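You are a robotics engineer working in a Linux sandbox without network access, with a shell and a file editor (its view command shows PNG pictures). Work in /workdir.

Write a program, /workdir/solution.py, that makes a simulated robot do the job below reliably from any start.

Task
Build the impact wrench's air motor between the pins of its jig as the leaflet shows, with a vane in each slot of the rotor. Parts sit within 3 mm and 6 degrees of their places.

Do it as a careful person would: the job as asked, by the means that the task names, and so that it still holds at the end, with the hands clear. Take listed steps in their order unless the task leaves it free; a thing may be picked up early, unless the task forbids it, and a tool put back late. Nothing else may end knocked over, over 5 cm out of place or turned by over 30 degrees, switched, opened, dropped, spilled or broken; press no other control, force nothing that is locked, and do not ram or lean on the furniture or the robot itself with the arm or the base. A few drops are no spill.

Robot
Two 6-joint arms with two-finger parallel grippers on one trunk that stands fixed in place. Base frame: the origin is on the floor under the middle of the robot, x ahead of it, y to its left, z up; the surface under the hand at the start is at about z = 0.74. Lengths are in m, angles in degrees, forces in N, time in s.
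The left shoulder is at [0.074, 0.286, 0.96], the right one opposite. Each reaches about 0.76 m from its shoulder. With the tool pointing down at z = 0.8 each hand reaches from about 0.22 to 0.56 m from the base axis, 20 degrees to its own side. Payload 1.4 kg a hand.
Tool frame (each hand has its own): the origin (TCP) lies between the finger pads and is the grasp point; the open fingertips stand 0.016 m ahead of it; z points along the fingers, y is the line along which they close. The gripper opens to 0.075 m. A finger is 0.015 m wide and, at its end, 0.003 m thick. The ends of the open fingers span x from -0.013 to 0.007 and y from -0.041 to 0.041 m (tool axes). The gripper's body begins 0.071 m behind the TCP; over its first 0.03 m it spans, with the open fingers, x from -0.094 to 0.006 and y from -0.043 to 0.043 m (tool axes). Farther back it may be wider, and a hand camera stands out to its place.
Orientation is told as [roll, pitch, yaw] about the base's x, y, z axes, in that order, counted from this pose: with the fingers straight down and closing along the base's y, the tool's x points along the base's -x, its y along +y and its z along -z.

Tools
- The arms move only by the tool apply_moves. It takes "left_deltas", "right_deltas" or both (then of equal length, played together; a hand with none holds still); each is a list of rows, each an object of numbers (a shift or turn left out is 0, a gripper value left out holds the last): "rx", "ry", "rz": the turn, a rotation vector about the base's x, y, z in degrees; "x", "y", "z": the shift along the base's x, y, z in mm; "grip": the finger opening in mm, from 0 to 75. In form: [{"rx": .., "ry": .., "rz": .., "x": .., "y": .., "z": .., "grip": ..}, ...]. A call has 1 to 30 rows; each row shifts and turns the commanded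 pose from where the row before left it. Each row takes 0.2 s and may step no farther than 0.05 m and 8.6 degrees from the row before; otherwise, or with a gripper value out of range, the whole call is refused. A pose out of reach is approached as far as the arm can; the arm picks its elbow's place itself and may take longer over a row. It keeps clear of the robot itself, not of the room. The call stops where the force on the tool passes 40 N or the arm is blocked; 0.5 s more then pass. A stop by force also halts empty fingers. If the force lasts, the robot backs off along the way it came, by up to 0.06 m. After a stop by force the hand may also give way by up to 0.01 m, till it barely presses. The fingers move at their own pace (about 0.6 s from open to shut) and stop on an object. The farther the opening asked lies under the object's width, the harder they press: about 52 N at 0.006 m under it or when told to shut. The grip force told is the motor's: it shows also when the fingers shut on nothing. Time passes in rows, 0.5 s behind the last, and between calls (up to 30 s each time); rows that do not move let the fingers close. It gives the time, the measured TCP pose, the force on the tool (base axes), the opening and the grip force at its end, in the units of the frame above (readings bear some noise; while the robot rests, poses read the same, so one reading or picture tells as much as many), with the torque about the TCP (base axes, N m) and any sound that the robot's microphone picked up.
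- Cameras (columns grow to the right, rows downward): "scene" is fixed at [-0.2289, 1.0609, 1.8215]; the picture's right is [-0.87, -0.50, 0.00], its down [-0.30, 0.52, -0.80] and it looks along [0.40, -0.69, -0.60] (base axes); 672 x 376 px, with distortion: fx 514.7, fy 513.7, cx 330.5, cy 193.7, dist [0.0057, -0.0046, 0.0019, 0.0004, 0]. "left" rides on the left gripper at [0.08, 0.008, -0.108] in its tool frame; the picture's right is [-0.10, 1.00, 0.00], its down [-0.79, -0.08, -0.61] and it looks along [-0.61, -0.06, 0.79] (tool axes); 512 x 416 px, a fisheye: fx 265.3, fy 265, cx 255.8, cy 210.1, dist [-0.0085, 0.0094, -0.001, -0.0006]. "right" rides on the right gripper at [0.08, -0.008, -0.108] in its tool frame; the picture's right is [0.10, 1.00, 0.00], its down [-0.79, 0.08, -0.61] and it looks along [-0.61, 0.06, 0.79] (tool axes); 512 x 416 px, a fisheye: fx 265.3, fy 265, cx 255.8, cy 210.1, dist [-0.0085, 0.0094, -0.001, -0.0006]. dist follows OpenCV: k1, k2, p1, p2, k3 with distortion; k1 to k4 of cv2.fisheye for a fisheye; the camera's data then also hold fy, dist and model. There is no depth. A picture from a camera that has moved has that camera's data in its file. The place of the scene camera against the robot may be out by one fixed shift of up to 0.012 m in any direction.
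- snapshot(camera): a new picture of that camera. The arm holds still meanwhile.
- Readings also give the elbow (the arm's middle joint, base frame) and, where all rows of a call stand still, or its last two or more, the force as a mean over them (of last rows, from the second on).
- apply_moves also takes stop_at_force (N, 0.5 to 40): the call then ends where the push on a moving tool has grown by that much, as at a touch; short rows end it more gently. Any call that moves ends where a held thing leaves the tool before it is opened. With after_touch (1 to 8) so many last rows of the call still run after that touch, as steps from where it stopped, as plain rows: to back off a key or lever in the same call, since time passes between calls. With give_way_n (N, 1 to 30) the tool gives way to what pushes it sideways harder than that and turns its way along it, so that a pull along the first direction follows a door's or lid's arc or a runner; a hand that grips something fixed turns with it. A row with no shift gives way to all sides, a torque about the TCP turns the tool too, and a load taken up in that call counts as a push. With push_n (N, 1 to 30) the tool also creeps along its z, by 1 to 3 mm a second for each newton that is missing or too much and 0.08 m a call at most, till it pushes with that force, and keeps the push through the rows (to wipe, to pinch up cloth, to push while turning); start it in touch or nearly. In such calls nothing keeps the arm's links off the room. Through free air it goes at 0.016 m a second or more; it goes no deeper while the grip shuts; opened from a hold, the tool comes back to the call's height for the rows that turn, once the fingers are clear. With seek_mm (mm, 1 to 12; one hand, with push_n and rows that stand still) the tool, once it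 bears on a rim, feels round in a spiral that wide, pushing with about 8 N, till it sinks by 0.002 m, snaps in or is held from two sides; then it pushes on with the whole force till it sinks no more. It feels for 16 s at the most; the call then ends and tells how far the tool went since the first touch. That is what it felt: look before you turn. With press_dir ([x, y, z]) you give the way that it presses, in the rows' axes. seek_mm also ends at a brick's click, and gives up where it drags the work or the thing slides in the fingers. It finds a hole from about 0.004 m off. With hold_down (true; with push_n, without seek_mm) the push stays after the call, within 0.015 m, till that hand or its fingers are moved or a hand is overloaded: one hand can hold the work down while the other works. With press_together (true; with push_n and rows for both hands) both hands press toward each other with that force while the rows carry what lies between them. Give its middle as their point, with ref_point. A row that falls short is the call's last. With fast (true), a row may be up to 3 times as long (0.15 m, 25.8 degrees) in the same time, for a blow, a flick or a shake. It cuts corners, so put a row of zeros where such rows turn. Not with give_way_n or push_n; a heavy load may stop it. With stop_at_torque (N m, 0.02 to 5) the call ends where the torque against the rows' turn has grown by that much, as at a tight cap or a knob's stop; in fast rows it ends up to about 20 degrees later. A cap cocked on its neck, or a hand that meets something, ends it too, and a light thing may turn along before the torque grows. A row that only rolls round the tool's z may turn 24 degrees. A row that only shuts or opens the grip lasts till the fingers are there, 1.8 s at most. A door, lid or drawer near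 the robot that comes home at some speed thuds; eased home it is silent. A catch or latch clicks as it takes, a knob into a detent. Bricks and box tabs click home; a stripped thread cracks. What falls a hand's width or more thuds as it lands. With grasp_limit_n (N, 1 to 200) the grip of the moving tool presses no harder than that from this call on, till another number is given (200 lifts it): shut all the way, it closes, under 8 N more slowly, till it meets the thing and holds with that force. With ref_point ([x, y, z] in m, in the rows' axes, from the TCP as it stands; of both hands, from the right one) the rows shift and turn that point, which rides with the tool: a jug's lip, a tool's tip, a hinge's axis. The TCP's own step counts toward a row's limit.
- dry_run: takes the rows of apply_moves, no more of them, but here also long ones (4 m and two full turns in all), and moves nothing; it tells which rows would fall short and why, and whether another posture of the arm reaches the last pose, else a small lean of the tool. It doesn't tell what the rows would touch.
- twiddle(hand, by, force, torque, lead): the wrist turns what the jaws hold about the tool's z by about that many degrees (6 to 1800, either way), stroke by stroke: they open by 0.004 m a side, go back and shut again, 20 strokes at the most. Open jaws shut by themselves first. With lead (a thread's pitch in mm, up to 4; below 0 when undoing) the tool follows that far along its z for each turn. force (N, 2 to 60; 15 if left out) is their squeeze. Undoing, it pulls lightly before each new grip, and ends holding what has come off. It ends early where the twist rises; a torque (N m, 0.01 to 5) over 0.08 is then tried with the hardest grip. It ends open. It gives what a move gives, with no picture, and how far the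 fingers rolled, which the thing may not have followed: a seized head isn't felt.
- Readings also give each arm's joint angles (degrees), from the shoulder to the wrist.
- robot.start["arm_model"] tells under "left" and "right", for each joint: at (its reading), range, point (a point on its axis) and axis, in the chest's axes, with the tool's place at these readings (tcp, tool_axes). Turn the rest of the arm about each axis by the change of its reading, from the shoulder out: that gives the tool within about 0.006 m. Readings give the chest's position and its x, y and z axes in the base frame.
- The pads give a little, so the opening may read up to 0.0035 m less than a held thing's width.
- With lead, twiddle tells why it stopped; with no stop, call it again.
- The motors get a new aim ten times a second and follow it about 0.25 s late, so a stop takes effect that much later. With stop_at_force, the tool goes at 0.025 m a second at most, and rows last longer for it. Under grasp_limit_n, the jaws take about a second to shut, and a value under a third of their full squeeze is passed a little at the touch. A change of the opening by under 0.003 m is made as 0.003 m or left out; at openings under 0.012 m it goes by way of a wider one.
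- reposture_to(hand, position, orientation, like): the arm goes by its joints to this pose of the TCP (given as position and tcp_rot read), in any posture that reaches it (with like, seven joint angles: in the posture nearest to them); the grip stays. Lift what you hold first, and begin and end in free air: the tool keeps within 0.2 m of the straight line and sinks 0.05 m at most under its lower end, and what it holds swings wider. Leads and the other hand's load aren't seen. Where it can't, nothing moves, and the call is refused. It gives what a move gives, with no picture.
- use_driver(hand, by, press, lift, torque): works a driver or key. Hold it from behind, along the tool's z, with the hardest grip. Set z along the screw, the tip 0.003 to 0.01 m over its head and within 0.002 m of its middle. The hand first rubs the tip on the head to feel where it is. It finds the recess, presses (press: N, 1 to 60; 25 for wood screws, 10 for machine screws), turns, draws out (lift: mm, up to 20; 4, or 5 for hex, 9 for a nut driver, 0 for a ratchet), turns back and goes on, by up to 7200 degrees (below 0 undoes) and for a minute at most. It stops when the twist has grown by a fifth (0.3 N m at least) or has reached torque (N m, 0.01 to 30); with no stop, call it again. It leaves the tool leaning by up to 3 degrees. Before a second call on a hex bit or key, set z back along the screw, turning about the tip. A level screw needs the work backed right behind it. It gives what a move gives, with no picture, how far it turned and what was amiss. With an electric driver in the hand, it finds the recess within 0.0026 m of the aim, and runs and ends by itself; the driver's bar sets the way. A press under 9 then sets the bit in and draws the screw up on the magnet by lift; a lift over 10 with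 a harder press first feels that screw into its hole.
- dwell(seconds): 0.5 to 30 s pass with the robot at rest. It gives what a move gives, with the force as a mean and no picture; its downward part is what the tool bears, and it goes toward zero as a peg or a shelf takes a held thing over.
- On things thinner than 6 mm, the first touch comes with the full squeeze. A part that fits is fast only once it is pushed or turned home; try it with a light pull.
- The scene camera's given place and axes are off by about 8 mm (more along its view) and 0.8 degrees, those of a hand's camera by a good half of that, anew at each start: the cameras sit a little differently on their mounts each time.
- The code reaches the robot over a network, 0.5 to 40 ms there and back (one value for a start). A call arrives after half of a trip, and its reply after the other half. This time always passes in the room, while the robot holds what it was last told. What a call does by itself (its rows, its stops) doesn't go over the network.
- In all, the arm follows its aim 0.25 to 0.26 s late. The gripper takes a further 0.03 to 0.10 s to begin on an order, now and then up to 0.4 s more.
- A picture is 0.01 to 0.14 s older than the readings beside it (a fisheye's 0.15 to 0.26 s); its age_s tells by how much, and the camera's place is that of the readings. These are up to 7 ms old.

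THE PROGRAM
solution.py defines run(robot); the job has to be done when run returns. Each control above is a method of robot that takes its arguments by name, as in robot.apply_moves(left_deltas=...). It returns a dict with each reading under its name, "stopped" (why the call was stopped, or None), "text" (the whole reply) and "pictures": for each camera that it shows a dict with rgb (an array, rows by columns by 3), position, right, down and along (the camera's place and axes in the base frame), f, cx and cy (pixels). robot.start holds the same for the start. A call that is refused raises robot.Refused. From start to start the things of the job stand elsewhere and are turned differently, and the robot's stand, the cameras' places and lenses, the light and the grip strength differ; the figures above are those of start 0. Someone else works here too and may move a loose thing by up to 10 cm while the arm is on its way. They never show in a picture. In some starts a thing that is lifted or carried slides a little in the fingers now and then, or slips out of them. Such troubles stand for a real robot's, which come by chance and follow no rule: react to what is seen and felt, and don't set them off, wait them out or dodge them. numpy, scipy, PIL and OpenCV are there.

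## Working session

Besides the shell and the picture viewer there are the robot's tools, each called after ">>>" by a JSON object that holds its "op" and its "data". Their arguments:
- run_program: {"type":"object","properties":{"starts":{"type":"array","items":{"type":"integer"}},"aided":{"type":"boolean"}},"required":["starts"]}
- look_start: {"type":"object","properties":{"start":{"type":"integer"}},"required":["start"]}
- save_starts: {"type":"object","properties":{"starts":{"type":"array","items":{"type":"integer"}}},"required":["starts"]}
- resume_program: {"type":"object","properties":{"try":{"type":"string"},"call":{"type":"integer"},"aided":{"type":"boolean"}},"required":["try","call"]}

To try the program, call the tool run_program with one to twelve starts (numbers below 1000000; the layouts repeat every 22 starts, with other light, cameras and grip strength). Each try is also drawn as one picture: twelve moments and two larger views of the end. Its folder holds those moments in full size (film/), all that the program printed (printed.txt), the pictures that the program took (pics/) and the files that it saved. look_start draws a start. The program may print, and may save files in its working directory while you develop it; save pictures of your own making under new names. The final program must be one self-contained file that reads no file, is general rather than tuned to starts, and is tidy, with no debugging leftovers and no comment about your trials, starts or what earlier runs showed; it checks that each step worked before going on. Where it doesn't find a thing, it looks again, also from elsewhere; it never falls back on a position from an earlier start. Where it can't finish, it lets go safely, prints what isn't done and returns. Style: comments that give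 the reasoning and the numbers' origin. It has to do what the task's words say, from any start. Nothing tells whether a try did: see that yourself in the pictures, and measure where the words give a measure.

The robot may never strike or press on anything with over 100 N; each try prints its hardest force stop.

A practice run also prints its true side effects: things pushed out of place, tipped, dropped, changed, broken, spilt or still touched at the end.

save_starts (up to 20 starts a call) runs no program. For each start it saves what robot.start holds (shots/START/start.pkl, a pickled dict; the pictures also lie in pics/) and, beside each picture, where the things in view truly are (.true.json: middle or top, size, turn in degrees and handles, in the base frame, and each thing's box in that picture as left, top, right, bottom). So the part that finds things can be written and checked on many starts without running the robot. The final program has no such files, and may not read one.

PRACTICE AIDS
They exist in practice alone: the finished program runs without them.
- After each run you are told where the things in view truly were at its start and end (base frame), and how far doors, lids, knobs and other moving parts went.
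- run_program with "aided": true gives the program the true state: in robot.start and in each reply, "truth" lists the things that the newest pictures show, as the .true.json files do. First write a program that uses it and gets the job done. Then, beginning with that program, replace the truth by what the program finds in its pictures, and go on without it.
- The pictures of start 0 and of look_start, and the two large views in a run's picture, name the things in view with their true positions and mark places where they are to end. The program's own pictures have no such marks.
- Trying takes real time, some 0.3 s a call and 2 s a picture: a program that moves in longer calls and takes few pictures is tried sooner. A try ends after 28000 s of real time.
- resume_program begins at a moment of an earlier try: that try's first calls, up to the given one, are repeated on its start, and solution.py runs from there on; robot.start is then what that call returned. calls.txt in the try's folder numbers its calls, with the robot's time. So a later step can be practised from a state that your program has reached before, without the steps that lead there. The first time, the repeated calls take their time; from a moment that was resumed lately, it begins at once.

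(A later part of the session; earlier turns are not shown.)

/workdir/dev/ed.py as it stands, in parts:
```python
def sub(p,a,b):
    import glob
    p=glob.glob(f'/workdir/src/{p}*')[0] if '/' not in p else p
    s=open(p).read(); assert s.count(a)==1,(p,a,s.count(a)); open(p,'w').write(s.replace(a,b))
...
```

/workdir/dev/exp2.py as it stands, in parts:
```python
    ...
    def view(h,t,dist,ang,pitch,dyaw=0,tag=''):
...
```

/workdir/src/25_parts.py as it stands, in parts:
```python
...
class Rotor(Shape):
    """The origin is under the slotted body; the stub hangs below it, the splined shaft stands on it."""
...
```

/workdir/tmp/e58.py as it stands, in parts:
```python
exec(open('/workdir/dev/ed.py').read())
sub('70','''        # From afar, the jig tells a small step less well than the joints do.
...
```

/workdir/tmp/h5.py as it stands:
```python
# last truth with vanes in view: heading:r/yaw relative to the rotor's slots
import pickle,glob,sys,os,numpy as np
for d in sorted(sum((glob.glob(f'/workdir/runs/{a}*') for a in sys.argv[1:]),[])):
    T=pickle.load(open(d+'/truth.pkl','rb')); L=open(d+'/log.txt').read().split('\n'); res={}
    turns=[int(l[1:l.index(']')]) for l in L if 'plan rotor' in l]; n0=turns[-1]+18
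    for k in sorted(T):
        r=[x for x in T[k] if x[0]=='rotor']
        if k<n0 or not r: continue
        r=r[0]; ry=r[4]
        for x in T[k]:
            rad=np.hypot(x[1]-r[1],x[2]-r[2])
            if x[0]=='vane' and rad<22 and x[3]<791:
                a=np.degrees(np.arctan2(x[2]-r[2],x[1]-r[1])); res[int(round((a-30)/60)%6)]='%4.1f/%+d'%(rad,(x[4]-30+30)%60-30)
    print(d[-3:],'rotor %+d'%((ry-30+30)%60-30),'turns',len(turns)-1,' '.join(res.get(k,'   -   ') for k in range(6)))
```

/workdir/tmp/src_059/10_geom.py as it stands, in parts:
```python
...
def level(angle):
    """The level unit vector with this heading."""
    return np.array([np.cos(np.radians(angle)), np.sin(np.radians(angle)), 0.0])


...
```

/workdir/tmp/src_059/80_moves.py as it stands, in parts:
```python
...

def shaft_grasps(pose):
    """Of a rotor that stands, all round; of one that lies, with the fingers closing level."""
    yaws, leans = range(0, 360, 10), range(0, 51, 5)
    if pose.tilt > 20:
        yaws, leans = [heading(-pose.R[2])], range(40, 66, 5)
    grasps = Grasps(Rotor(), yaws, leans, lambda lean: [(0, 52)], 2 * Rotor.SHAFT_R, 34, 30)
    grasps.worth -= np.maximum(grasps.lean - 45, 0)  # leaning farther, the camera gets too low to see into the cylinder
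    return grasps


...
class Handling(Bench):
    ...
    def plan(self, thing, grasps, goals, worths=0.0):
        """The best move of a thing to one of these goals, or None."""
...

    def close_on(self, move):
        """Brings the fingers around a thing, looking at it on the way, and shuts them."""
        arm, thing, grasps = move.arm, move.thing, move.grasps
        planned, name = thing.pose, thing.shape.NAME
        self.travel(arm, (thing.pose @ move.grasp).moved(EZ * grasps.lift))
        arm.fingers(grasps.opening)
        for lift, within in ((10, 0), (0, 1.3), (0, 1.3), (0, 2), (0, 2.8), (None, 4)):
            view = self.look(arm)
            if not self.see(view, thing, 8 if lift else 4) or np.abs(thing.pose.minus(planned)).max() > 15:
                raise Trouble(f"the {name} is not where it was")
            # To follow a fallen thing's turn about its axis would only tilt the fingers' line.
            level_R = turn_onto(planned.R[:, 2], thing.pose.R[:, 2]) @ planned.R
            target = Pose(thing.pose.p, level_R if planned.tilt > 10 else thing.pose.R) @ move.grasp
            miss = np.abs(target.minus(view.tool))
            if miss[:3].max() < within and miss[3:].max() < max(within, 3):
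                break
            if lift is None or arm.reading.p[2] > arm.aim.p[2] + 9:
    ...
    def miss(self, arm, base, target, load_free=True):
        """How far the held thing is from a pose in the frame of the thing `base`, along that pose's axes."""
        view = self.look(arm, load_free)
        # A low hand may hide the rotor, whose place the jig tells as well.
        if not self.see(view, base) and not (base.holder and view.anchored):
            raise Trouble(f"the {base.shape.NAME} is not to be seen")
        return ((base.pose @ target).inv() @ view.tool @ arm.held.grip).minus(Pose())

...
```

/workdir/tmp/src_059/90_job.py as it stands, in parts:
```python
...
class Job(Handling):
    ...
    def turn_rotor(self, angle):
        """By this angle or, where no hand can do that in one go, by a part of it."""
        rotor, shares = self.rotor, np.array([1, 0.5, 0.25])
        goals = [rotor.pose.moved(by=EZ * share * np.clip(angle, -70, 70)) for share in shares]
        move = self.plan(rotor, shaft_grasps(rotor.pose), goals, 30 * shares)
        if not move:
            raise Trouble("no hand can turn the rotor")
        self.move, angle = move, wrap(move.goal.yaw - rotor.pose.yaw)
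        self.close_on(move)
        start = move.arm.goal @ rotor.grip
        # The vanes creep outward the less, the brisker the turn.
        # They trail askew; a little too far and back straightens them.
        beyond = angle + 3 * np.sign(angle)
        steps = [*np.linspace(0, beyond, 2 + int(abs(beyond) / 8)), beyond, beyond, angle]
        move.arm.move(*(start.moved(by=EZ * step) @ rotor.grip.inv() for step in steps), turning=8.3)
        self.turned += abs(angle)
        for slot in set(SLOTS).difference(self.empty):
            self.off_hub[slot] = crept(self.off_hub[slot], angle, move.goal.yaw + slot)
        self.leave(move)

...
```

```bash
cd /workdir && python - <<'E'
exec(open('dev/ed.py').read())
sub('80','''def shaft_grasps(pose):
    """Of a rotor that stands, all round; of one that lies, with the fingers closing level."""''','''def shaft_grasps(pose, height=52):
    """Of a rotor that stands, all round; of one that lies, with the fingers closing level."""''')
sub('80','lambda lean: [(0, 52)], 2 * Rotor.SHAFT_R, 34, 30)','lambda lean: [(0, height)], 2 * Rotor.SHAFT_R, 34, 30)')
sub('90','''        move = self.plan(rotor, shaft_grasps(rotor.pose), goals, 30 * shares)
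''','''        # With no weight to bear, a higher hold will do, which keeps the fingertips out of the slots.
        move = self.plan(rotor, shaft_grasps(rotor.pose, 54), goals, 30 * shares)
''')
E
./build.sh; python tmp/unused.py; cat src/*.py | awk 'length>120' ; sed -n 1,60p src/10_geom.py
```

```text
unused name _n 2285
unused def persistent_id
unused def persistent_load
unused attr truth 2293
local unused wood light
local unused jig_blue light
local unused vane_red light
local unused edges eye
local unused marks eye
local unused edges eye
local unused persistent_id s
shadows line step
shadows path step
shadows rectangle step
shadows arc step
shadows flanks step
shadows box_outline step
shadows fit step
shadows spiral step
shadows hides step
shadows __init__ seeing
shadows slopes step
shadows learn miss
shadows follow step
shadows close_on miss
shadows align miss
shadows lower miss
shadows enter miss
shadows turn_rotor step
"""Builds the impact wrench's air motor between the pins of its jig.

The order is the leaflet's: the black end plate, the cylinder with its thick wall toward the jig's label, the rotor
with its splined shaft up, a vane in each of the rotor's six slots, and the bronze end plate.

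The arms' readings are off by more than the parts' play, so every fine move goes by sight. Models of the things' edges
are fitted to the pictures of the hand's camera, which show the held part and its place at once. What error is left
is taken up by a small wiggle while the part bears lightly on the rim.

Each step ends with a look at its result. One that hasn't worked raises Trouble: the hands are then freed, the bench
is surveyed anew, and the job goes on from what is found in the jig.
"""
from contextlib import suppress
from functools import cached_property

import cv2
import numpy as np
from scipy.spatial import ConvexHull
from scipy.spatial.transform import Rotation

# ---------------------------------------------------------------- geometry (mm, degrees)

EX, EY, EZ = np.eye(3)


def unit(v):
    return v / np.maximum(np.linalg.norm(v, axis=-1, keepdims=True), 1e-12)


def turn(vector):
    """Rotation matrix of a rotation vector in degrees."""
    return Rotation.from_rotvec(vector, degrees=True).as_matrix()


def turn_of(matrix):
    return Rotation.from_matrix(matrix).as_rotvec(degrees=True)


def turn_onto(a, b):
    """The smallest rotation that takes direction a to direction b."""
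    axis = np.cross(a, b)
    return turn(unit(axis) * np.degrees(np.arctan2(np.linalg.norm(axis), a @ b)))


def heading(v):
    return np.degrees(np.arctan2(v[1], v[0]))


def level(angle):
    """The level unit vector with this heading."""
    return np.array([np.cos(np.radians(angle)), np.sin(np.radians(angle)), 0.0])


def wrap(angle, period=360.0):
    return (angle + period / 2) % period - period / 2


class Pose:
    """A rigid transform; `pose @ points` maps them from its own frame to its parent's."""
```

>>> {"op": "run_program", "data": {"starts": [519,541,477,478,480,481,483,484,485,490], "aided": true}}

```text
start 519: the program ran to its end; ended at 949 s after 637 calls; force stops 0; side effects: none; picture: runs/063_start519/film.png
truly, at the start (base frame, m): black end plate middle [0.51, 0.163, 0.746], turned 101.0 degrees; motor cylinder middle [0.52, 0.072, 0.76], turned -102.0 degrees; slotted rotor middle [0.62, -0.204, 0.783], turned -83.0 degrees; bronze end plate middle [0.651, 0.165, 0.746], turned -69.0 degrees; fibre vane middle [0.506, -0.182, 0.764], turned -83.0 degrees; fibre vane middle [0.551, -0.176, 0.764], turned -83.0 degrees; fibre vane middle [0.51, -0.216, 0.764], turned -83.0 degrees; fibre vane middle [0.555, -0.211, 0.764], turned -83.0 degrees; fibre vane middle [0.514, -0.251, 0.764], turned -83.0 degrees; fibre vane middle [0.559, -0.246, 0.764], turned -83.0 degrees; care kit tray middle [0.281, -0.482, 0.752], turned -90.0 degrees; small oil bottle middle [0.446, -0.557, 0.783], turned -90.0 degrees; red pot lid middle [0.448, -0.478, 0.745], turned 90.0 degrees; chisel grease pot middle [0.446, -0.387, 0.76], turned -90.0 degrees; spare motor brush middle [0.521, -0.487, 0.754], turned -90.0 degrees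; steel planet gear middle [0.466, 0.304, 0.746], turned -90.0 degrees
truly, at the end (base frame, m): black end plate middle [0.601, -0.045, 0.762], turned 89.0 degrees; motor cylinder middle [0.601, -0.045, 0.788], turned -90.0 degrees; slotted rotor middle [0.601, -0.045, 0.793], turned -150.0 degrees; bronze end plate middle [0.601, -0.045, 0.814], turned -90.0 degrees; care kit tray middle [0.281, -0.482, 0.752], turned -90.0 degrees; chisel grease pot middle [0.446, -0.387, 0.76], turned -90.0 degrees; red pot lid middle [0.448, -0.478, 0.745], turned 90.0 degrees; small oil bottle middle [0.446, -0.557, 0.783], turned -90.0 degrees; steel planet gear middle [0.466, 0.304, 0.746], turned -90.0 degrees; spare motor brush middle [0.521, -0.427, 0.754], turned -90.0 degrees; small ball bearing middle [0.521, 0.355, 0.744], turned -90.0 degrees; spare motor brush middle [0.521, -0.487, 0.754], turned -90.0 degrees; knurled nut middle [0.576, 0.39, 0.749], turned 90.0 degrees; vane rack middle [0.57, -0.21, 0.749], turned -83.0 degrees; output carrier middle [0.646, 0.438, 0.774], turned -90.0 degrees; black planet carrier middle [0.646, 0.362, 0.773], turned -90.0 degrees
84 the cylinder has slipped from the fingers; looking again
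560 the bronze end plate is not where it was; looking again
637 the air motor is built

start 541: the program ran to its end; ended at 950 s after 666 calls; force stops 0; side effects: none; picture: runs/063_start541/film.png
truly, at the start (base frame, m): black end plate middle [0.51, 0.163, 0.746], turned 101.0 degrees; motor cylinder middle [0.52, 0.073, 0.76], turned -102.0 degrees; slotted rotor middle [0.621, -0.203, 0.783], turned -83.0 degrees; bronze end plate middle [0.651, 0.166, 0.746], turned -69.0 degrees; fibre vane middle [0.506, -0.181, 0.764], turned -83.0 degrees; fibre vane middle [0.551, -0.176, 0.764], turned -83.0 degrees; fibre vane middle [0.51, -0.216, 0.764], turned -83.0 degrees; fibre vane middle [0.555, -0.211, 0.764], turned -83.0 degrees; fibre vane middle [0.514, -0.251, 0.764], turned -83.0 degrees; fibre vane middle [0.559, -0.246, 0.764], turned -83.0 degrees; chisel grease pot middle [0.446, -0.387, 0.76], turned -90.0 degrees; care kit tray middle [0.281, -0.482, 0.752], turned -90.0 degrees; red pot lid middle [0.448, -0.477, 0.745], turned 90.0 degrees; vane rack middle [0.573, -0.209, 0.749], turned -83.0 degrees; spare motor brush middle [0.521, -0.427, 0.754], turned -90.0 degrees; spare motor brush middle [0.521, -0.487, 0.754], turned -90.0 degrees
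truly, at the end (base frame, m): black end plate middle [0.601, -0.044, 0.762], turned 90.0 degrees; motor cylinder middle [0.601, -0.045, 0.788], turned -90.0 degrees; slotted rotor middle [0.601, -0.044, 0.793], turned -30.0 degrees; bronze end plate middle [0.601, -0.045, 0.814], turned -90.0 degrees; care kit tray middle [0.281, -0.482, 0.752], turned -90.0 degrees; chisel grease pot middle [0.446, -0.387, 0.76], turned -90.0 degrees; red pot lid middle [0.448, -0.477, 0.745], turned 90.0 degrees; small oil bottle middle [0.446, -0.557, 0.783], turned -90.0 degrees; steel planet gear middle [0.466, 0.304, 0.746], turned -90.0 degrees; spare motor brush middle [0.521, -0.427, 0.754], turned -90.0 degrees; small ball bearing middle [0.521, 0.355, 0.744], turned -90.0 degrees; spare motor brush middle [0.521, -0.487, 0.754], turned -90.0 degrees; knurled nut middle [0.576, 0.39, 0.749], turned 90.0 degrees; output carrier middle [0.646, 0.438, 0.774], turned -90.0 degrees; vane rack middle [0.569, -0.21, 0.749], turned -84.0 degrees; black planet carrier middle [0.646, 0.362, 0.773], turned -90.0 degrees
277 the rotor is not where it was; looking again
666 the air motor is built

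start 477: the program ran to its end; ended at 666 s after 463 calls; force stops 0; side effects: none; picture: runs/063_start477/film.png
truly, at the start (base frame, m): black end plate middle [0.414, 0.136, 0.746], turned -109.0 degrees; motor cylinder middle [0.537, 0.15, 0.76], turned 120.0 degrees; slotted rotor middle [0.508, -0.125, 0.783], turned -79.0 degrees; bronze end plate middle [0.401, 0.016, 0.746], turned 14.0 degrees; fibre vane middle [0.392, -0.112, 0.764], turned -79.0 degrees; fibre vane middle [0.436, -0.103, 0.764], turned -79.0 degrees; fibre vane middle [0.399, -0.146, 0.764], turned -79.0 degrees; fibre vane middle [0.443, -0.138, 0.764], turned -79.0 degrees; fibre vane middle [0.406, -0.181, 0.764], turned -79.0 degrees; fibre vane middle [0.45, -0.172, 0.764], turned -79.0 degrees; steel planet gear middle [0.366, 0.406, 0.746], turned -90.0 degrees; steel planet gear middle [0.366, 0.458, 0.746], turned -90.0 degrees; chisel grease pot middle [0.346, -0.337, 0.76], turned -90.0 degrees; steel planet gear middle [0.366, 0.354, 0.746], turned -90.0 degrees; steel planet gear middle [0.366, 0.51, 0.746], turned -90.0 degrees; bronze planet gear middle [0.421, 0.453, 0.745], turned -90.0 degrees
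truly, at the end (base frame, m): black end plate middle [0.501, 0.005, 0.762], turned -90.0 degrees; motor cylinder middle [0.501, 0.005, 0.788], turned -90.0 degrees; slotted rotor middle [0.501, 0.005, 0.793], turned -90.0 degrees; bronze end plate middle [0.501, 0.005, 0.814], turned -91.0 degrees; chisel grease pot middle [0.346, -0.337, 0.76], turned -90.0 degrees; care kit tray middle [0.181, -0.432, 0.752], turned -90.0 degrees; small oil bottle middle [0.346, -0.507, 0.783], turned -90.0 degrees; red pot lid middle [0.348, -0.428, 0.745], turned 90.0 degrees; steel planet gear middle [0.366, 0.406, 0.746], turned -90.0 degrees; steel planet gear middle [0.366, 0.458, 0.746], turned -90.0 degrees; steel planet gear middle [0.366, 0.51, 0.746], turned -90.0 degrees; spare motor brush middle [0.421, -0.377, 0.754], turned -90.0 degrees; spare motor brush middle [0.421, -0.437, 0.754], turned -90.0 degrees; small ball bearing middle [0.421, 0.405, 0.744], turned -90.0 degrees; bronze planet gear middle [0.421, 0.453, 0.745], turned -90.0 degrees; bronze planet gear middle [0.421, 0.505, 0.745], turned -90.0 degrees
463 the air motor is built

start 478: the program ran to its end; ended at 619 s after 431 calls; force stops 0; side effects: none; picture: runs/063_start478/film.png
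truly, at the start (base frame, m): black end plate middle [0.372, 0.136, 0.746], turned 120.0 degrees; motor cylinder middle [0.47, 0.339, 0.76], turned 137.0 degrees; slotted rotor middle [0.46, -0.115, 0.783], turned -95.0 degrees; bronze end plate middle [0.47, 0.222, 0.746], turned -31.0 degrees; fibre vane middle [0.353, -0.071, 0.764], turned -95.0 degrees; fibre vane middle [0.397, -0.075, 0.764], turned -95.0 degrees; fibre vane middle [0.35, -0.106, 0.764], turned -95.0 degrees; fibre vane middle [0.395, -0.11, 0.764], turned -95.0 degrees; fibre vane middle [0.347, -0.141, 0.764], turned -95.0 degrees; fibre vane middle [0.392, -0.144, 0.764], turned -95.0 degrees; steel planet gear middle [0.366, 0.456, 0.746], turned -90.0 degrees; steel planet gear middle [0.366, 0.404, 0.746], turned -90.0 degrees; steel planet gear middle [0.366, 0.508, 0.746], turned -90.0 degrees; vane rack middle [0.413, -0.111, 0.749], turned -95.0 degrees; chisel grease pot middle [0.346, -0.287, 0.76], turned -90.0 degrees; small ball bearing middle [0.421, 0.455, 0.744], turned -90.0 degrees
truly, at the end (base frame, m): black end plate middle [0.501, 0.055, 0.762], turned 90.0 degrees; motor cylinder middle [0.501, 0.055, 0.788], turned -90.0 degrees; slotted rotor middle [0.501, 0.055, 0.793], turned -90.0 degrees; bronze end plate middle [0.501, 0.055, 0.814], turned -90.0 degrees; small oil bottle middle [0.346, -0.457, 0.783], turned -90.0 degrees; red pot lid middle [0.348, -0.377, 0.745], turned 90.0 degrees; care kit tray middle [0.181, -0.382, 0.752], turned -90.0 degrees; steel planet gear middle [0.366, 0.404, 0.746], turned -90.0 degrees; chisel grease pot middle [0.346, -0.287, 0.76], turned -90.0 degrees; spare motor brush middle [0.421, -0.387, 0.754], turned -90.0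 degrees; spare motor brush middle [0.421, -0.327, 0.754], turned -90.0 degrees; output carrier middle [0.546, 0.538, 0.774], turned -90.0 degrees; vane rack middle [0.412, -0.11, 0.749], turned -94.0 degrees
431 the air motor is built

start 480: the program ran to its end; ended at 841 s after 553 calls; force stops 0; side effects: none; picture: runs/063_start480/film.png
truly, at the start (base frame, m): black end plate middle [0.384, 0.111, 0.746], turned 101.0 degrees; motor cylinder middle [0.493, 0.127, 0.76], turned -112.0 degrees; slotted rotor middle [0.548, -0.147, 0.758], turned -123.0 degrees; bronze end plate middle [0.391, 0.025, 0.746], turned -100.0 degrees; fibre vane middle [0.371, -0.062, 0.764], turned -110.0 degrees; fibre vane middle [0.414, -0.078, 0.764], turned -110.0 degrees; fibre vane middle [0.359, -0.095, 0.764], turned -110.0 degrees; fibre vane middle [0.402, -0.111, 0.764], turned -110.0 degrees; fibre vane middle [0.347, -0.128, 0.764], turned -110.0 degrees; fibre vane middle [0.39, -0.143, 0.764], turned -110.0 degrees; vane rack middle [0.419, -0.117, 0.749], turned -110.0 degrees; chisel grease pot middle [0.346, -0.337, 0.76], turned -90.0 degrees; spare motor brush middle [0.421, -0.377, 0.754], turned -90.0 degrees; care kit tray middle [0.181, -0.432, 0.752], turned -90.0 degrees; red pot lid middle [0.348, -0.427, 0.745], turned 90.0 degrees; steel planet gear middle [0.366, 0.354, 0.746], turned -90.0 degrees
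truly, at the end (base frame, m): black end plate middle [0.501, 0.005, 0.762], turned 90.0 degrees; motor cylinder middle [0.501, 0.005, 0.788], turned -91.0 degrees; slotted rotor middle [0.501, 0.005, 0.793], turned 89.0 degrees; bronze end plate middle [0.501, 0.005, 0.814], turned -91.0 degrees; chisel grease pot middle [0.346, -0.337, 0.76], turned -90.0 degrees; care kit tray middle [0.181, -0.432, 0.752], turned -90.0 degrees; small oil bottle middle [0.346, -0.507, 0.783], turned -90.0 degrees; red pot lid middle [0.348, -0.427, 0.745], turned 90.0 degrees; spare motor brush middle [0.421, -0.377, 0.754], turned -90.0 degrees; spare motor brush middle [0.421, -0.437, 0.754], turned -90.0 degrees; vane rack middle [0.418, -0.117, 0.749], turned -110.0 degrees
553 the air motor is built

start 481: the program ran to its end; ended at 892 s after 584 calls; force stops 0; side effects: none; picture: runs/063_start481/film.png
truly, at the start (base frame, m): black end plate middle [0.366, 0.193, 0.746], turned 17.0 degrees; motor cylinder middle [0.416, -0.024, 0.76], turned -48.0 degrees; slotted rotor middle [0.525, -0.161, 0.783], turned -99.0 degrees; bronze end plate middle [0.54, 0.211, 0.746], turned -121.0 degrees; fibre vane middle [0.422, -0.108, 0.764], turned -99.0 degrees; fibre vane middle [0.466, -0.116, 0.764], turned -99.0 degrees; fibre vane middle [0.416, -0.143, 0.764], turned -99.0 degrees; fibre vane middle [0.46, -0.15, 0.764], turned -99.0 degrees; fibre vane middle [0.41, -0.177, 0.764], turned -99.0 degrees; fibre vane middle [0.454, -0.185, 0.764], turned -99.0 degrees; small oil bottle middle [0.346, -0.507, 0.783], turned -90.0 degrees; care kit tray middle [0.181, -0.432, 0.752], turned -90.0 degrees; red pot lid middle [0.348,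 -0.428, 0.745], turned 90.0 degrees; chisel grease pot middle [0.346, -0.337, 0.76], turned -90.0 degrees; spare motor brush middle [0.421, -0.437, 0.754], turned -90.0 degrees; spare motor brush middle [0.421, -0.377, 0.754], turned -90.0 degrees
truly, at the end (base frame, m): black end plate middle [0.501, 0.005, 0.762], turned -90.0 degrees; motor cylinder middle [0.501, 0.005, 0.788], turned -90.0 degrees; slotted rotor middle [0.501, 0.005, 0.793], turned -90.0 degrees; bronze end plate middle [0.501, 0.005, 0.814], turned 90.0 degrees; chisel grease pot middle [0.346, -0.337, 0.76], turned -90.0 degrees; care kit tray middle [0.181, -0.432, 0.752], turned -90.0 degrees; red pot lid middle [0.348, -0.428, 0.745], turned 90.0 degrees; small oil bottle middle [0.346, -0.507, 0.783], turned -90.0 degrees; steel planet gear middle [0.366, 0.406, 0.746], turned -90.0 degrees; steel planet gear middle [0.366, 0.354, 0.746], turned -90.0 degrees; steel planet gear middle [0.366, 0.458, 0.746], turned -90.0 degrees; spare motor brush middle [0.421, -0.377, 0.754], turned -90.0 degrees; spare motor brush middle [0.421, -0.437, 0.754], turned -90.0 degrees; small ball bearing middle [0.421, 0.405, 0.744], turned -90.0 degrees; bronze planet gear middle [0.421, 0.453, 0.745], turned -90.0 degrees; bronze planet gear middle [0.421, 0.505, 0.745], turned -90.0 degrees
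445 the bronze end plate has slipped from the fingers; looking again
501 the bronze end plate has slipped from the fingers; looking again
584 the air motor is built

start 483: the program ran to its end; ended at 603 s after 451 calls; force stops 0; side effects: none; picture: runs/063_start483/film.png
truly, at the start (base frame, m): black end plate middle [0.427, 0.081, 0.746], turned -134.0 degrees; motor cylinder middle [0.569, 0.199, 0.76], turned -135.0 degrees; slotted rotor middle [0.558, -0.085, 0.783], turned -88.0 degrees; bronze end plate middle [0.462, 0.295, 0.746], turned -117.0 degrees; fibre vane middle [0.446, -0.054, 0.764], turned -88.0 degrees; fibre vane middle [0.491, -0.052, 0.764], turned -88.0 degrees; fibre vane middle [0.448, -0.089, 0.764], turned -88.0 degrees; fibre vane middle [0.492, -0.087, 0.764], turned -88.0 degrees; fibre vane middle [0.449, -0.124, 0.764], turned -88.0 degrees; fibre vane middle [0.494, -0.122, 0.764], turned -88.0 degrees; chisel grease pot middle [0.396, -0.287, 0.76], turned -90.0 degrees; care kit tray middle [0.231, -0.382, 0.752], turned -90.0 degrees; vane rack middle [0.51, -0.087, 0.749], turned -88.0 degrees; spare motor brush middle [0.471, -0.327, 0.754], turned -90.0 degrees; red pot lid middle [0.398, -0.377, 0.745], turned 90.0 degrees; spare motor brush middle [0.471, -0.387, 0.754], turned -90.0 degrees
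truly, at the end (base frame, m): black end plate middle [0.551, 0.055, 0.762], turned -90.0 degrees; motor cylinder middle [0.551, 0.055, 0.788], turned -90.0 degrees; slotted rotor middle [0.551, 0.055, 0.793], turned -90.0 degrees; bronze end plate middle [0.551, 0.055, 0.814], turned -90.0 degrees; care kit tray middle [0.231, -0.382, 0.752], turned -90.0 degrees; small oil bottle middle [0.396, -0.457, 0.783], turned -90.0 degrees; red pot lid middle [0.398, -0.377, 0.745], turned 90.0 degrees; steel planet gear middle [0.416, 0.404, 0.746], turned -90.0 degrees; chisel grease pot middle [0.396, -0.287, 0.76], turned -90.0 degrees; spare motor brush middle [0.471, -0.387, 0.754], turned -90.0 degrees; spare motor brush middle [0.471, -0.327, 0.754], turned -90.0 degrees; motor pinion middle [0.596, 0.398, 0.772], turned -90.0 degrees; black planet carrier middle [0.596, 0.462, 0.773], turned -90.0 degrees; shaft rack middle [0.596, 0.47, 0.753], turned -90.0 degrees
451 the air motor is built

start 484: the program ran to its end; ended at 743 s after 483 calls; force stops 0; side effects: none; picture: runs/063_start484/film.png
truly, at the start (base frame, m): black end plate middle [0.399, 0.132, 0.746], turned -38.0 degrees; motor cylinder middle [0.384, -0.029, 0.76], turned -17.0 degrees; slotted rotor middle [0.511, -0.147, 0.783], turned -91.0 degrees; bronze end plate middle [0.528, 0.141, 0.746], turned -145.0 degrees; fibre vane middle [0.401, -0.111, 0.764], turned -91.0 degrees; fibre vane middle [0.446, -0.111, 0.764], turned -91.0 degrees; fibre vane middle [0.4, -0.146, 0.764], turned -91.0 degrees; fibre vane middle [0.445, -0.146, 0.764], turned -91.0 degrees; fibre vane middle [0.4, -0.181, 0.764], turned -91.0 degrees; fibre vane middle [0.445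, -0.181, 0.764], turned -91.0 degrees; chisel grease pot middle [0.346, -0.337, 0.76], turned -90.0 degrees; steel planet gear middle [0.366, 0.406, 0.746], turned -90.0 degrees; steel planet gear middle [0.366, 0.458, 0.746], turned -90.0 degrees; steel planet gear middle [0.366, 0.354, 0.746], turned -90.0 degrees; steel planet gear middle [0.366, 0.51, 0.746], turned -90.0 degrees; bronze planet gear middle [0.421, 0.453, 0.745], turned -90.0 degrees
truly, at the end (base frame, m): black end plate middle [0.501, 0.005, 0.762], turned -90.0 degrees; motor cylinder middle [0.501, 0.005, 0.788], turned -90.0 degrees; slotted rotor middle [0.501, 0.005, 0.793], turned -90.0 degrees; bronze end plate middle [0.501, 0.005, 0.814], turned -90.0 degrees; chisel grease pot middle [0.346, -0.337, 0.76], turned -90.0 degrees; care kit tray middle [0.181, -0.432, 0.752], turned -90.0 degrees; red pot lid middle [0.348, -0.428, 0.745], turned 90.0 degrees; small oil bottle middle [0.346, -0.507, 0.783], turned -90.0 degrees; steel planet gear middle [0.366, 0.458, 0.746], turned -90.0 degrees; spare motor brush middle [0.421, -0.377, 0.754], turned -90.0 degrees; spare motor brush middle [0.421, -0.437, 0.754], turned -90.0 degrees; bronze planet gear middle [0.421, 0.505, 0.745], turned -90.0 degrees; knurled nut middle [0.476, 0.44, 0.749], turned 90.0 degrees; knurled nut middle [0.476, 0.5, 0.749], turned 90.0 degrees; output carrier middle [0.546, 0.488, 0.774], turned -90.0 degrees; shaft rack middle [0.546, 0.42, 0.753], turned -90.0 degrees
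483 the air motor is built

start 485: the program ran to its end; ended at 653 s after 473 calls; force stops 0; side effects: none; picture: runs/063_start485/film.png
truly, at the start (base frame, m): black end plate middle [0.428, 0.088, 0.746], turned 80.0 degrees; motor cylinder middle [0.523, 0.197, 0.76], turned 137.0 degrees; slotted rotor middle [0.617, -0.074, 0.776], turned 3.0 degrees; bronze end plate middle [0.435, 0.272, 0.746], turned -178.0 degrees; fibre vane middle [0.436, -0.084, 0.764], turned -79.0 degrees; fibre vane middle [0.48, -0.076, 0.764], turned -79.0 degrees; fibre vane middle [0.443, -0.118, 0.764], turned -79.0 degrees; fibre vane middle [0.487, -0.11, 0.764], turned -79.0 degrees; fibre vane middle [0.449, -0.153, 0.764], turned -79.0 degrees; fibre vane middle [0.493, -0.145, 0.764], turned -79.0 degrees; chisel grease pot middle [0.396, -0.287, 0.76], turned -90.0 degrees; care kit tray middle [0.231, -0.382, 0.752], turned -90.0 degrees; vane rack middle [0.505, -0.107, 0.749], turned -79.0 degrees; spare motor brush middle [0.471, -0.327, 0.754], turned -90.0 degrees; red pot lid middle [0.398, -0.378, 0.745], turned 90.0 degrees; steel planet gear middle [0.416, 0.404, 0.746], turned -90.0 degrees
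truly, at the end (base frame, m): black end plate middle [0.551, 0.055, 0.762], turned 90.0 degrees; motor cylinder middle [0.551, 0.055, 0.788], turned -91.0 degrees; slotted rotor middle [0.551, 0.055, 0.793], turned -32.0 degrees; bronze end plate middle [0.551, 0.055, 0.814], turned 90.0 degrees; care kit tray middle [0.231, -0.382, 0.752], turned -90.0 degrees; small oil bottle middle [0.396, -0.457, 0.783], turned -90.0 degrees; red pot lid middle [0.398, -0.378, 0.745], turned 90.0 degrees; chisel grease pot middle [0.396, -0.287, 0.76], turned -90.0 degrees; steel planet gear middle [0.416, 0.404, 0.746], turned -90.0 degrees; steel planet gear middle [0.416, 0.456, 0.746], turned -90.0 degrees; steel planet gear middle [0.416, 0.508, 0.746], turned -90.0 degrees; spare motor brush middle [0.471, -0.387, 0.754], turned -90.0 degrees; spare motor brush middle [0.471, -0.327, 0.754], turned -90.0 degrees; small ball bearing middle [0.471, 0.455, 0.744], turned -90.0 degrees; steel planet gear middle [0.416, 0.56, 0.746], turned -90.0 degrees; bronze planet gear middle [0.471, 0.503, 0.745], turned -90.0 degrees
473 the air motor is built

start 490: the program ran to its end; ended at 692 s after 490 calls; force stops 0; side effects: none; picture: runs/063_start490/film.png
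truly, at the start (base frame, m): black end plate middle [0.419, 0.079, 0.746], turned 63.0 degrees; motor cylinder middle [0.593, 0.223, 0.76], turned 70.0 degrees; slotted rotor middle [0.546, -0.083, 0.783], turned -87.0 degrees; bronze end plate middle [0.497, 0.2, 0.746], turned 15.0 degrees; fibre vane middle [0.433, -0.054, 0.764], turned -87.0 degrees; fibre vane middle [0.478, -0.051, 0.764], turned -87.0 degrees; fibre vane middle [0.435, -0.089, 0.764], turned -87.0 degrees; fibre vane middle [0.48, -0.086, 0.764], turned -87.0 degrees; fibre vane middle [0.437, -0.124, 0.764], turned -87.0 degrees; fibre vane middle [0.482, -0.121, 0.764], turned -87.0 degrees; chisel grease pot middle [0.396, -0.287, 0.76], turned -90.0 degrees; vane rack middle [0.498, -0.085, 0.749], turned -87.0 degrees; care kit tray middle [0.231, -0.382, 0.752], turned -90.0 degrees; spare motor brush middle [0.471, -0.327, 0.754], turned -90.0 degrees; red pot lid middle [0.398, -0.377, 0.745], turned 90.0 degrees; spare motor brush middle [0.471, -0.387, 0.754], turned -90.0 degrees
truly, at the end (base frame, m): black end plate middle [0.551, 0.055, 0.762], turned 90.0 degrees; motor cylinder middle [0.551, 0.055, 0.788], turned -90.0 degrees; slotted rotor middle [0.552, 0.055, 0.793], turned -90.0 degrees; bronze end plate middle [0.551, 0.055, 0.814], turned -90.0 degrees; care kit tray middle [0.231, -0.382, 0.752], turned -90.0 degrees; small oil bottle middle [0.396, -0.457, 0.783], turned -90.0 degrees; red pot lid middle [0.398, -0.377, 0.745], turned 90.0 degrees; chisel grease pot middle [0.396, -0.287, 0.76], turned -90.0 degrees; spare motor brush middle [0.471, -0.387, 0.754], turned -90.0 degrees; spare motor brush middle [0.471, -0.327, 0.754], turned -90.0 degrees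; motor pinion middle [0.596, 0.398, 0.772], turned -90.0 degrees; shaft rack middle [0.596, 0.47, 0.753], turned -90.0 degrees
490 the air motor is built
```

```bash
cd /workdir; python dev/stat.py 063; python tmp/h5.py 063; grep -n -B10 "TROUBLE" runs/063_start541/log.txt | cut -c1-200; grep -n -B6 -A14 "TROUBLE" runs/063_start519/log.txt | cut -c1-200 | tail -24;  grep -n -B6 -A6 "TROUBLE" runs/063_start481/log.txt | cut -c1-200
```

```text
477 L15 lag 5 cpu 113 high@[] lowsee 167:0.49 170:0.48 173:0.47 176:0.49 180:0.48
    245:vane gripscore 0.38/52 | 463:the air motor is built
478 L16 lag 4 cpu 106 high@[92] lowsee 361:0.47 364:0.45
    215:vane gripscore 0.21/56 | 335:vane gripscore 0.35/55 | 369:vane gripscore 0.35/50 | 431:the air motor is built
480 L18 lag 4 cpu 147 high@[] lowsee 
    553:the air motor is built
481 L19 lag 4 cpu 134 high@[94, 97] lowsee 
    445:STOP/SOUND apply_moves stopped in row 3 (left hand): the held thing left the tool; the commanded pose is now t | 445:the bronze end plate has slipped from the fingers | 501:STOP/SOUND apply_moves stopped in row 4 (left hand): the held thing left the tool; the commanded pose is now t | 501:the bronze end plate has slipped from the fingers | 584:the air motor is built
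483 L21 lag 5 cpu 87 high@[] lowsee 220:0.44 223:0.47
    274:vane gripscore 0.37/63 | 311:vane gripscore 0.27/58 | 451:the air motor is built
484 L0 lag 4 cpu 112 high@[304, 308, 312, 318, 322, 326, 412, 416, 420] lowsee 160:0.49 163:0.49 169:0.47 176:0.49
    241:vane gripscore 0.35/53 | 366:vane gripscore 0.35/50 | 403:vane gripscore 0.27/50 | 483:the air motor is built
485 L1 lag 6 cpu 89 high@[373, 383] lowsee 68:0.46 71:0.43 107:0.4 110:0.44 153:0.49 156:0.48 159:0.48 176:0.49 179:0.46 182:0.46 196:0.49 267:0.46 270:0.47 273:0.47 313:0.49
    164:vane gripscore 0.26/59 | 210:vane gripscore 0.3/45 | 324:vane gripscore 0.2/65 | 364:vane gripscore 0.35/53 | 473:the air motor is built
490 L6 lag 5 cpu 93 high@[236, 240, 244] lowsee 219:0.49 222:0.49
    490:the air motor is built
519 L13 lag 5 cpu 119 high@[57, 60, 527] lowsee 251:0.41
    84:STOP/SOUND apply_moves stopped in row 8 (right hand): the held thing left the tool; the commanded pose is now  | 84:the cylinder has slipped from the fingers | 560:the bronze end plate is not where it was | 637:the air motor is built
541 L13 lag 7 cpu 112 high@[61] lowsee 
    277:the rotor is not where it was | 638:bronze slid1 [5 0 4 1 0 0] | 666:the air motor is built
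477 rotor +0 turns 1 14.8/+1 14.0/+1 13.0/+0 12.5/+1 13.0/+2 12.5/+1
478 rotor +0 turns 0 11.7/+0 12.0/+0 12.5/-1 12.5/+2 12.0/+0 12.5/+1
480 rotor -1 turns 5 12.1/-1 12.0/-1 12.5/-1 13.0/-1 14.0/-2 13.9/-1
481 rotor +0 turns 0 12.5/+0 12.0/+0 11.7/+0 11.7/-1 12.0/-1 13.9/-2
483 rotor +0 turns 1 11.7/+0 12.0/+0 11.7/+0 12.5/+0 12.0/-1 12.5/+0
484 rotor +0 turns 0 12.5/-1 14.0/+0 13.9/-1 13.4/+3 13.0/-1 12.5/+1
485 rotor -2 turns 1 12.5/-2 13.0/-2 12.2/-2 11.7/-3 13.0/-2 12.5/+0
490 rotor +0 turns 1 12.5/+0 13.0/-1 12.5/-1 13.4/+0 14.0/+1 11.7/+0
519 rotor +0 turns 4 11.7/-1 13.0/+1 13.0/+1 12.5/+1 13.0/+0 12.5/+1
541 rotor +0 turns 7 12.5/+1 13.0/+1 12.5/+1 13.0/+1 14.0/+0 13.9/+1
275-[262] plan rotor left merit 79 pick yaw -61 lean 50 set yaw 0 lean 50 goal [-0.1  0.3 28.1] y30.0 t0.0 0.2s
276-[262] >> close_on
277-[268] look left A tool [ -5.4   6.3 117.6] corr [-0.8 -1.   0.2  0.1 -0.2 -0. ] lag [-0.2  0.  -2. ] open 34.2 
278-[268]   see_seated rotor True 0.67/97 [ 0.2  0.5 27.9] y-28.8 t0.0 moved [ 0.2  0.2 -0.1  0.  -0.   2.5]
279-[271] look left A tool [-6.  10.5 96.6] corr [-0.5  0.1  0.1  0.3  0.1  0. ] lag [-2.4  1.7 -4.4] open 34.2 
280-[271]   see_seated rotor True 0.56/78 [ 0.5  0.  28.2] y-26.9 t0.0 moved [ 0.3 -0.5  0.2  0.   0.   2. ]
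281-[274] look left A tool [-2.1  7.  91.4] corr [0.8 1.2 0.1 0.4 0.2 0.2] lag [-1.6  0.6 -2.2] open 34.2 
282-[274]   see_seated rotor True 0.71/50 [ 0.5  0.1 28.1] y-26.9 t0.0 moved [-0.1  0.1 -0.1  0.  -0.  -0. ]
283-[277] look left A tool [-4.8  8.4 91. ] corr [0.7 0.9 0.7 0.4 0.3 0.2] lag [-2.1  2.3 -1. ] open 34.2 
284-[277]   see_seated rotor False 0.51/46 [ 1.2  0.3 28.8] y-26.9 t0.0 moved 
285:[277] << TROUBLE close_on the rotor is not where it was
567-[555]   see_seated rotor True 0.78/158 [-0.1 -0.1 28.3] y-90.2 t0.1 moved [-0.3  0.5  0.4 -0.  -0.  -0.5]
568-[555]   slot 30 -0.2
569-[555] plan bronze end plate left merit 40 pick yaw -27 lean 45 set yaw -48 lean 45 goal [ 0.  0. 68.] y-90.0 t0.0 0.1s
570-[555] >> close_on
571-[560] look left A tool [ 46.6 217.8  53.4] corr [0.1 0.3 1.9 0.4 0.4 0.1] lag [0.2 1.3 0.8] open 74.9 
572-[560]   see bronze end plate False 0.09/205 [ 67.5 216.3   5.4] y-68.6 t0.5 moved 
573:[560] << TROUBLE close_on the bronze end plate is not where it was
574-[560] PRINT the bronze end plate is not where it was; looking again
575-[560] STEP ['bronze end plate'] 1 doubt
576-[566] look right A tool [  0.6  -0.9 117.9] corr [ 0.4 -0.2  0.5 -0.1  0.1  0. ] lag [ 0.1 -0.6 -0.6] open 12.9 
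577-[566]   see_seated bronze end plate False 0.14/166 [-5.5  0.6 66.5] y-68.6 t0.0 moved 
578-[570] look left A tool [  1.4   1.7 118.1] corr [ 0.   0.5 -0.2 -0.1 -0.  -0. ] lag [1.4 1.1 0.4] open 74.9 
579-[570]   see_seated bronze end plate False 0.14/131 [ 0.3 -0.5 68.3] y-68.6 t0.0 moved 
580-[596] find rack True [ -31.9 -165.7    0.4] y-83.3 t0.3 cpu 112
581-[596] find bronze end plate True [ -8.8 268.5   0.6] y-65.2 t0.9 cpu 114
582-[596] STEP ['bronze end plate'] 1 
583-[599] look right A tool [ -0.9   1.  118.4] corr [-0.6  2.3  0.3 -0.1  0.2  0.2] lag [-0.3 -1.5  0. ] open 74.9 
584-[599]   see_seated rotor True 0.78/176 [-0.2 -0.  28.3] y-90.2 t0.1 moved [-0.1  0.1 -0.  -0.   0.   0. ]
585-[599]   slot -90 1.2
586-[599]   slot -30 0.1
587-[599]   slot 30 -0.5
```

```bash
cd /workdir && python - <<'E'
exec(open('dev/ed.py').read())
sub('80','''    def close_on(self, move):
''','''    def knows_place(self, view, thing, error=5.0):
        """A low hand may hide the seated rotor, whose place the jig tells as well."""
        return self.see(view, thing, error) or (thing.holder is self.jig and view.anchored)

    def close_on(self, move):
''')
sub('80','if not self.see(view, thing, 8 if lift else 4) or np.abs','if not self.knows_place(view, thing, 8 if lift else 4) or np.abs')
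sub('80','''        # A low hand may hide the rotor, whose place the jig tells as well.
        if not self.see(view, base) and not (base.holder and view.anchored):
''','''        if not self.knows_place(view, base):
''')
E
cat src/*.py | awk 'length>120'; sed -n 60,200p src/10_geom.py; cat src/20_shapes.py
```

```text
    def __init__(self, p=(0, 0, 0), R=np.eye(3)):
        self.p, self.R = np.array(p, float), np.array(R, float)

    def __matmul__(self, other):
        if isinstance(other, Pose):
            return Pose(self.R @ other.p + self.p, self.R @ other.R)
        return np.asarray(other, float) @ self.R.T + self.p

    def inv(self):
        return Pose(-self.R.T @ self.p, self.R.T)

    def moved(self, shift=(0, 0, 0), by=(0, 0, 0)):
        """Shifted, and turned about its own origin, both along the parent's axes."""
        return Pose(self.p + shift, turn(by) @ self.R)

    def minus(self, other):
        """The shift and the turn that lead from `other` to this pose, as six numbers."""
        return np.r_[self.p - other.p, turn_of(self.R @ other.R.T)]

    @property
    def yaw(self):
        return heading((turn_onto(self.R[:, 2], EZ) @ self.R)[:, 0])

    @property
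    def tilt(self):
        return np.degrees(np.arccos(np.clip(self.R[2, 2], -1, 1)))


def upright(p, yaw=0.0):
    return Pose(p, turn(EZ * yaw))


# ---------------------------------------------------------------- shapes
# Edges are looked for in pictures; solids hide them, and are in the hands' way.

class Round:
    """A solid cylinder or a tube along z."""

    def __init__(self, radius, z0, z1, centre=(0, 0), bore=0.0, bore_centre=(0, 0)):
        self.radius, self.z0, self.z1, self.bore = radius, z0, z1, bore
        self.centre, self.bore_centre = np.array(centre, float), np.array(bore_centre, float)
        rims = [arc(radius, z, step=7, centre=centre) for z in np.linspace(z0, z1, int((z1 - z0) / 10) + 2)[:-1]]
        top = arc(radius, z1, step=min(7, radius / 2), centre=centre)  # the fingers pass closest to this
        self.points = np.vstack(rims + [top])[:, :3]

    def gap(self, points):
        """About how far points lie outside."""
        sideways = np.linalg.norm(points[..., :2] - self.centre, axis=-1) - self.radius
        if self.bore:
            sideways = np.maximum(sideways, self.bore - np.linalg.norm(points[..., :2] - self.bore_centre, axis=-1))
        return np.maximum(sideways, np.maximum(self.z0 - points[..., 2], points[..., 2] - self.z1))

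    def hides(self, points, eye, grow):
        step = eye - points

        def span(radius, centre):
            """The stretch of point + t * step that lies within this radius."""
            o, d = points[:, :2] - centre, step[:, :2]
            a = (d * d).sum(1) + 1e-9
            mid = -(o * d).sum(1) / a
            half = mid ** 2 - ((o * o).sum(1) - radius ** 2) / a
            half = np.where(half > 0, np.sqrt(np.abs(half)), -1.0)
            return mid - half, mid + half

        dz = np.where(np.abs(step[:, 2]) < 1e-6, 1e-6, step[:, 2])
        ta, tb = (self.z0 - grow - points[:, 2]) / dz, (self.z1 + grow - points[:, 2]) / dz
        t0, t1 = span(self.radius + grow, self.centre)
        t0 = np.maximum(np.maximum(t0, np.minimum(ta, tb)), 0)
        t1 = np.minimum(np.minimum(t1, np.maximum(ta, tb)), 1)
        hit = t0 < t1
        if self.bore:
            b0, b1 = span(self.bore - grow, self.bore_centre)
            hit &= (t0 < b0) | (t1 > b1)
        return hit


class Hull:
    """The convex hull of some corners."""

    def __init__(self, corners):
        hull = ConvexHull(corners)
        self.corners, self.planes = hull.points, np.unique(hull.equations.round(6), axis=0)
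        self.sides = {tuple(sorted(pair)) for face in hull.simplices for pair in zip(face, np.roll(face, 1))}

    @property
    def points(self):
        ends = self.corners[np.array(list(self.sides))]
        between = [np.linspace(a, b, min(4, int(np.linalg.norm(b - a) / 25)) + 2)[1:-1] for a, b in ends]
        return np.vstack([self.corners] + between)

    def gap(self, points):
        return (points @ self.planes[:, :3].T + self.planes[:, 3]).max(-1)

    def hides(self, points, eye, grow):
        outside = points @ self.planes[:, :3].T + self.planes[:, 3] - grow
        rate = (eye - points) @ self.planes[:, :3].T
        t = -outside / np.where(np.abs(rate) < 1e-9, 1e-9, rate)
        return np.where(rate < 0, t, 0).max(1).clip(0) < np.where(rate >= 0, t, 1).min(1).clip(None, 1)


def block(x0, x1, y0, y1, z0, z1):
    return Hull([(x, y, z) for x in (x0, x1) for y in (y0, y1) for z in (z0, z1)])


# An edge is sampled as rows of seven numbers: a point, the edge's direction, and its kind.
# The kind tells what is known of its two sides: seen from the camera, the side to the left
# of the direction is the brighter, the bluer, ... one. (Weights of red, green and blue.)
ANY, BRIGHT, DARK, BLUE, RED, YELLOW, NOT_GREEN = range(7)
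KINDS = unit(np.float32([(0, 0, 0), (1, 1, 1), (-1, -1, -1),
                         (-0.3, -0.7, 1), (1, -0.8, -0.2), (0.75, -0.2, -0.6), (0.7, -1, 0.3)]))


def line(a, b, kind=ANY, step=2.0, margin=0.6):
    a, b = np.array(a, float), np.array(b, float)
    length = np.linalg.norm(b - a)
    count = max(2, int(round(length / step)))
    s = np.linspace(margin, length - margin, count)
    return np.c_[a + np.outer(s, (b - a) / length), np.tile(np.r_[(b - a) / length, kind], (count, 1))]


def path(corners, kind=ANY, step=2.0):
    return np.vstack([line(a, b, kind, step) for a, b in zip(corners, corners[1:])])


def rectangle(x0, x1, y0, y1, z, kind=ANY, step=2.0):
    """Counter-clockwise from above, so that the kind tells of the inside; likewise for arcs."""
    return path([(x0, y0, z), (x1, y0, z), (x1, y1, z), (x0, y1, z), (x0, y0, z)], kind, step)


def arc(radius, z, kind=ANY, first=0.0, last=360.0, step=2.0, centre=(0, 0)):
    count = max(3, int(np.radians(last - first) * radius / step))
    a = np.radians(first + (last - first) * (np.arange(count) + 0.5) / count)
    c, s = np.cos(a), np.sin(a)
    return np.c_[centre[0] + radius * c, centre[1] + radius * s, z + 0 * a, -s, c, 0 * a, kind + 0 * a]


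def flanks(radius, z0, z1, eye, kind=ANY, step=2.0, centre=(0, 0)):
    """The two outlines of a cylinder's side as seen from `eye`."""
    to_eye = eye[:2] - centre
    distance = np.linalg.norm(to_eye)
    if distance < 1.2 * radius:
        return np.zeros((0, 7))
    spread = np.degrees(np.arccos(radius / distance))
    left, right = (np.r_[centre, 0] + radius * level(heading(to_eye) + side * spread) for side in (-1, 1))
    return np.vstack([line(left + EZ * z1, left + EZ * z0, kind, step),
                      line(right + EZ * z0, right + EZ * z1, kind, step)])


def placed(edges, pose):
    return np.c_[pose @ edges[:, :3], edges[:, 3:6] @ pose.R.T, edges[:, 6]]


def lowest(shape, pose):
    return (pose @ shape.points)[:, 2].min()


def on_table(shape, pose):
    """The pose raised or lowered till the shape rests on the table."""
    return pose.moved(-EZ * lowest(shape, pose))


def spun(edges, angles):
    """Copies of some edges, turned about z."""
    return np.vstack([placed(edges, upright((0, 0, 0), a)) for a in angles])
```

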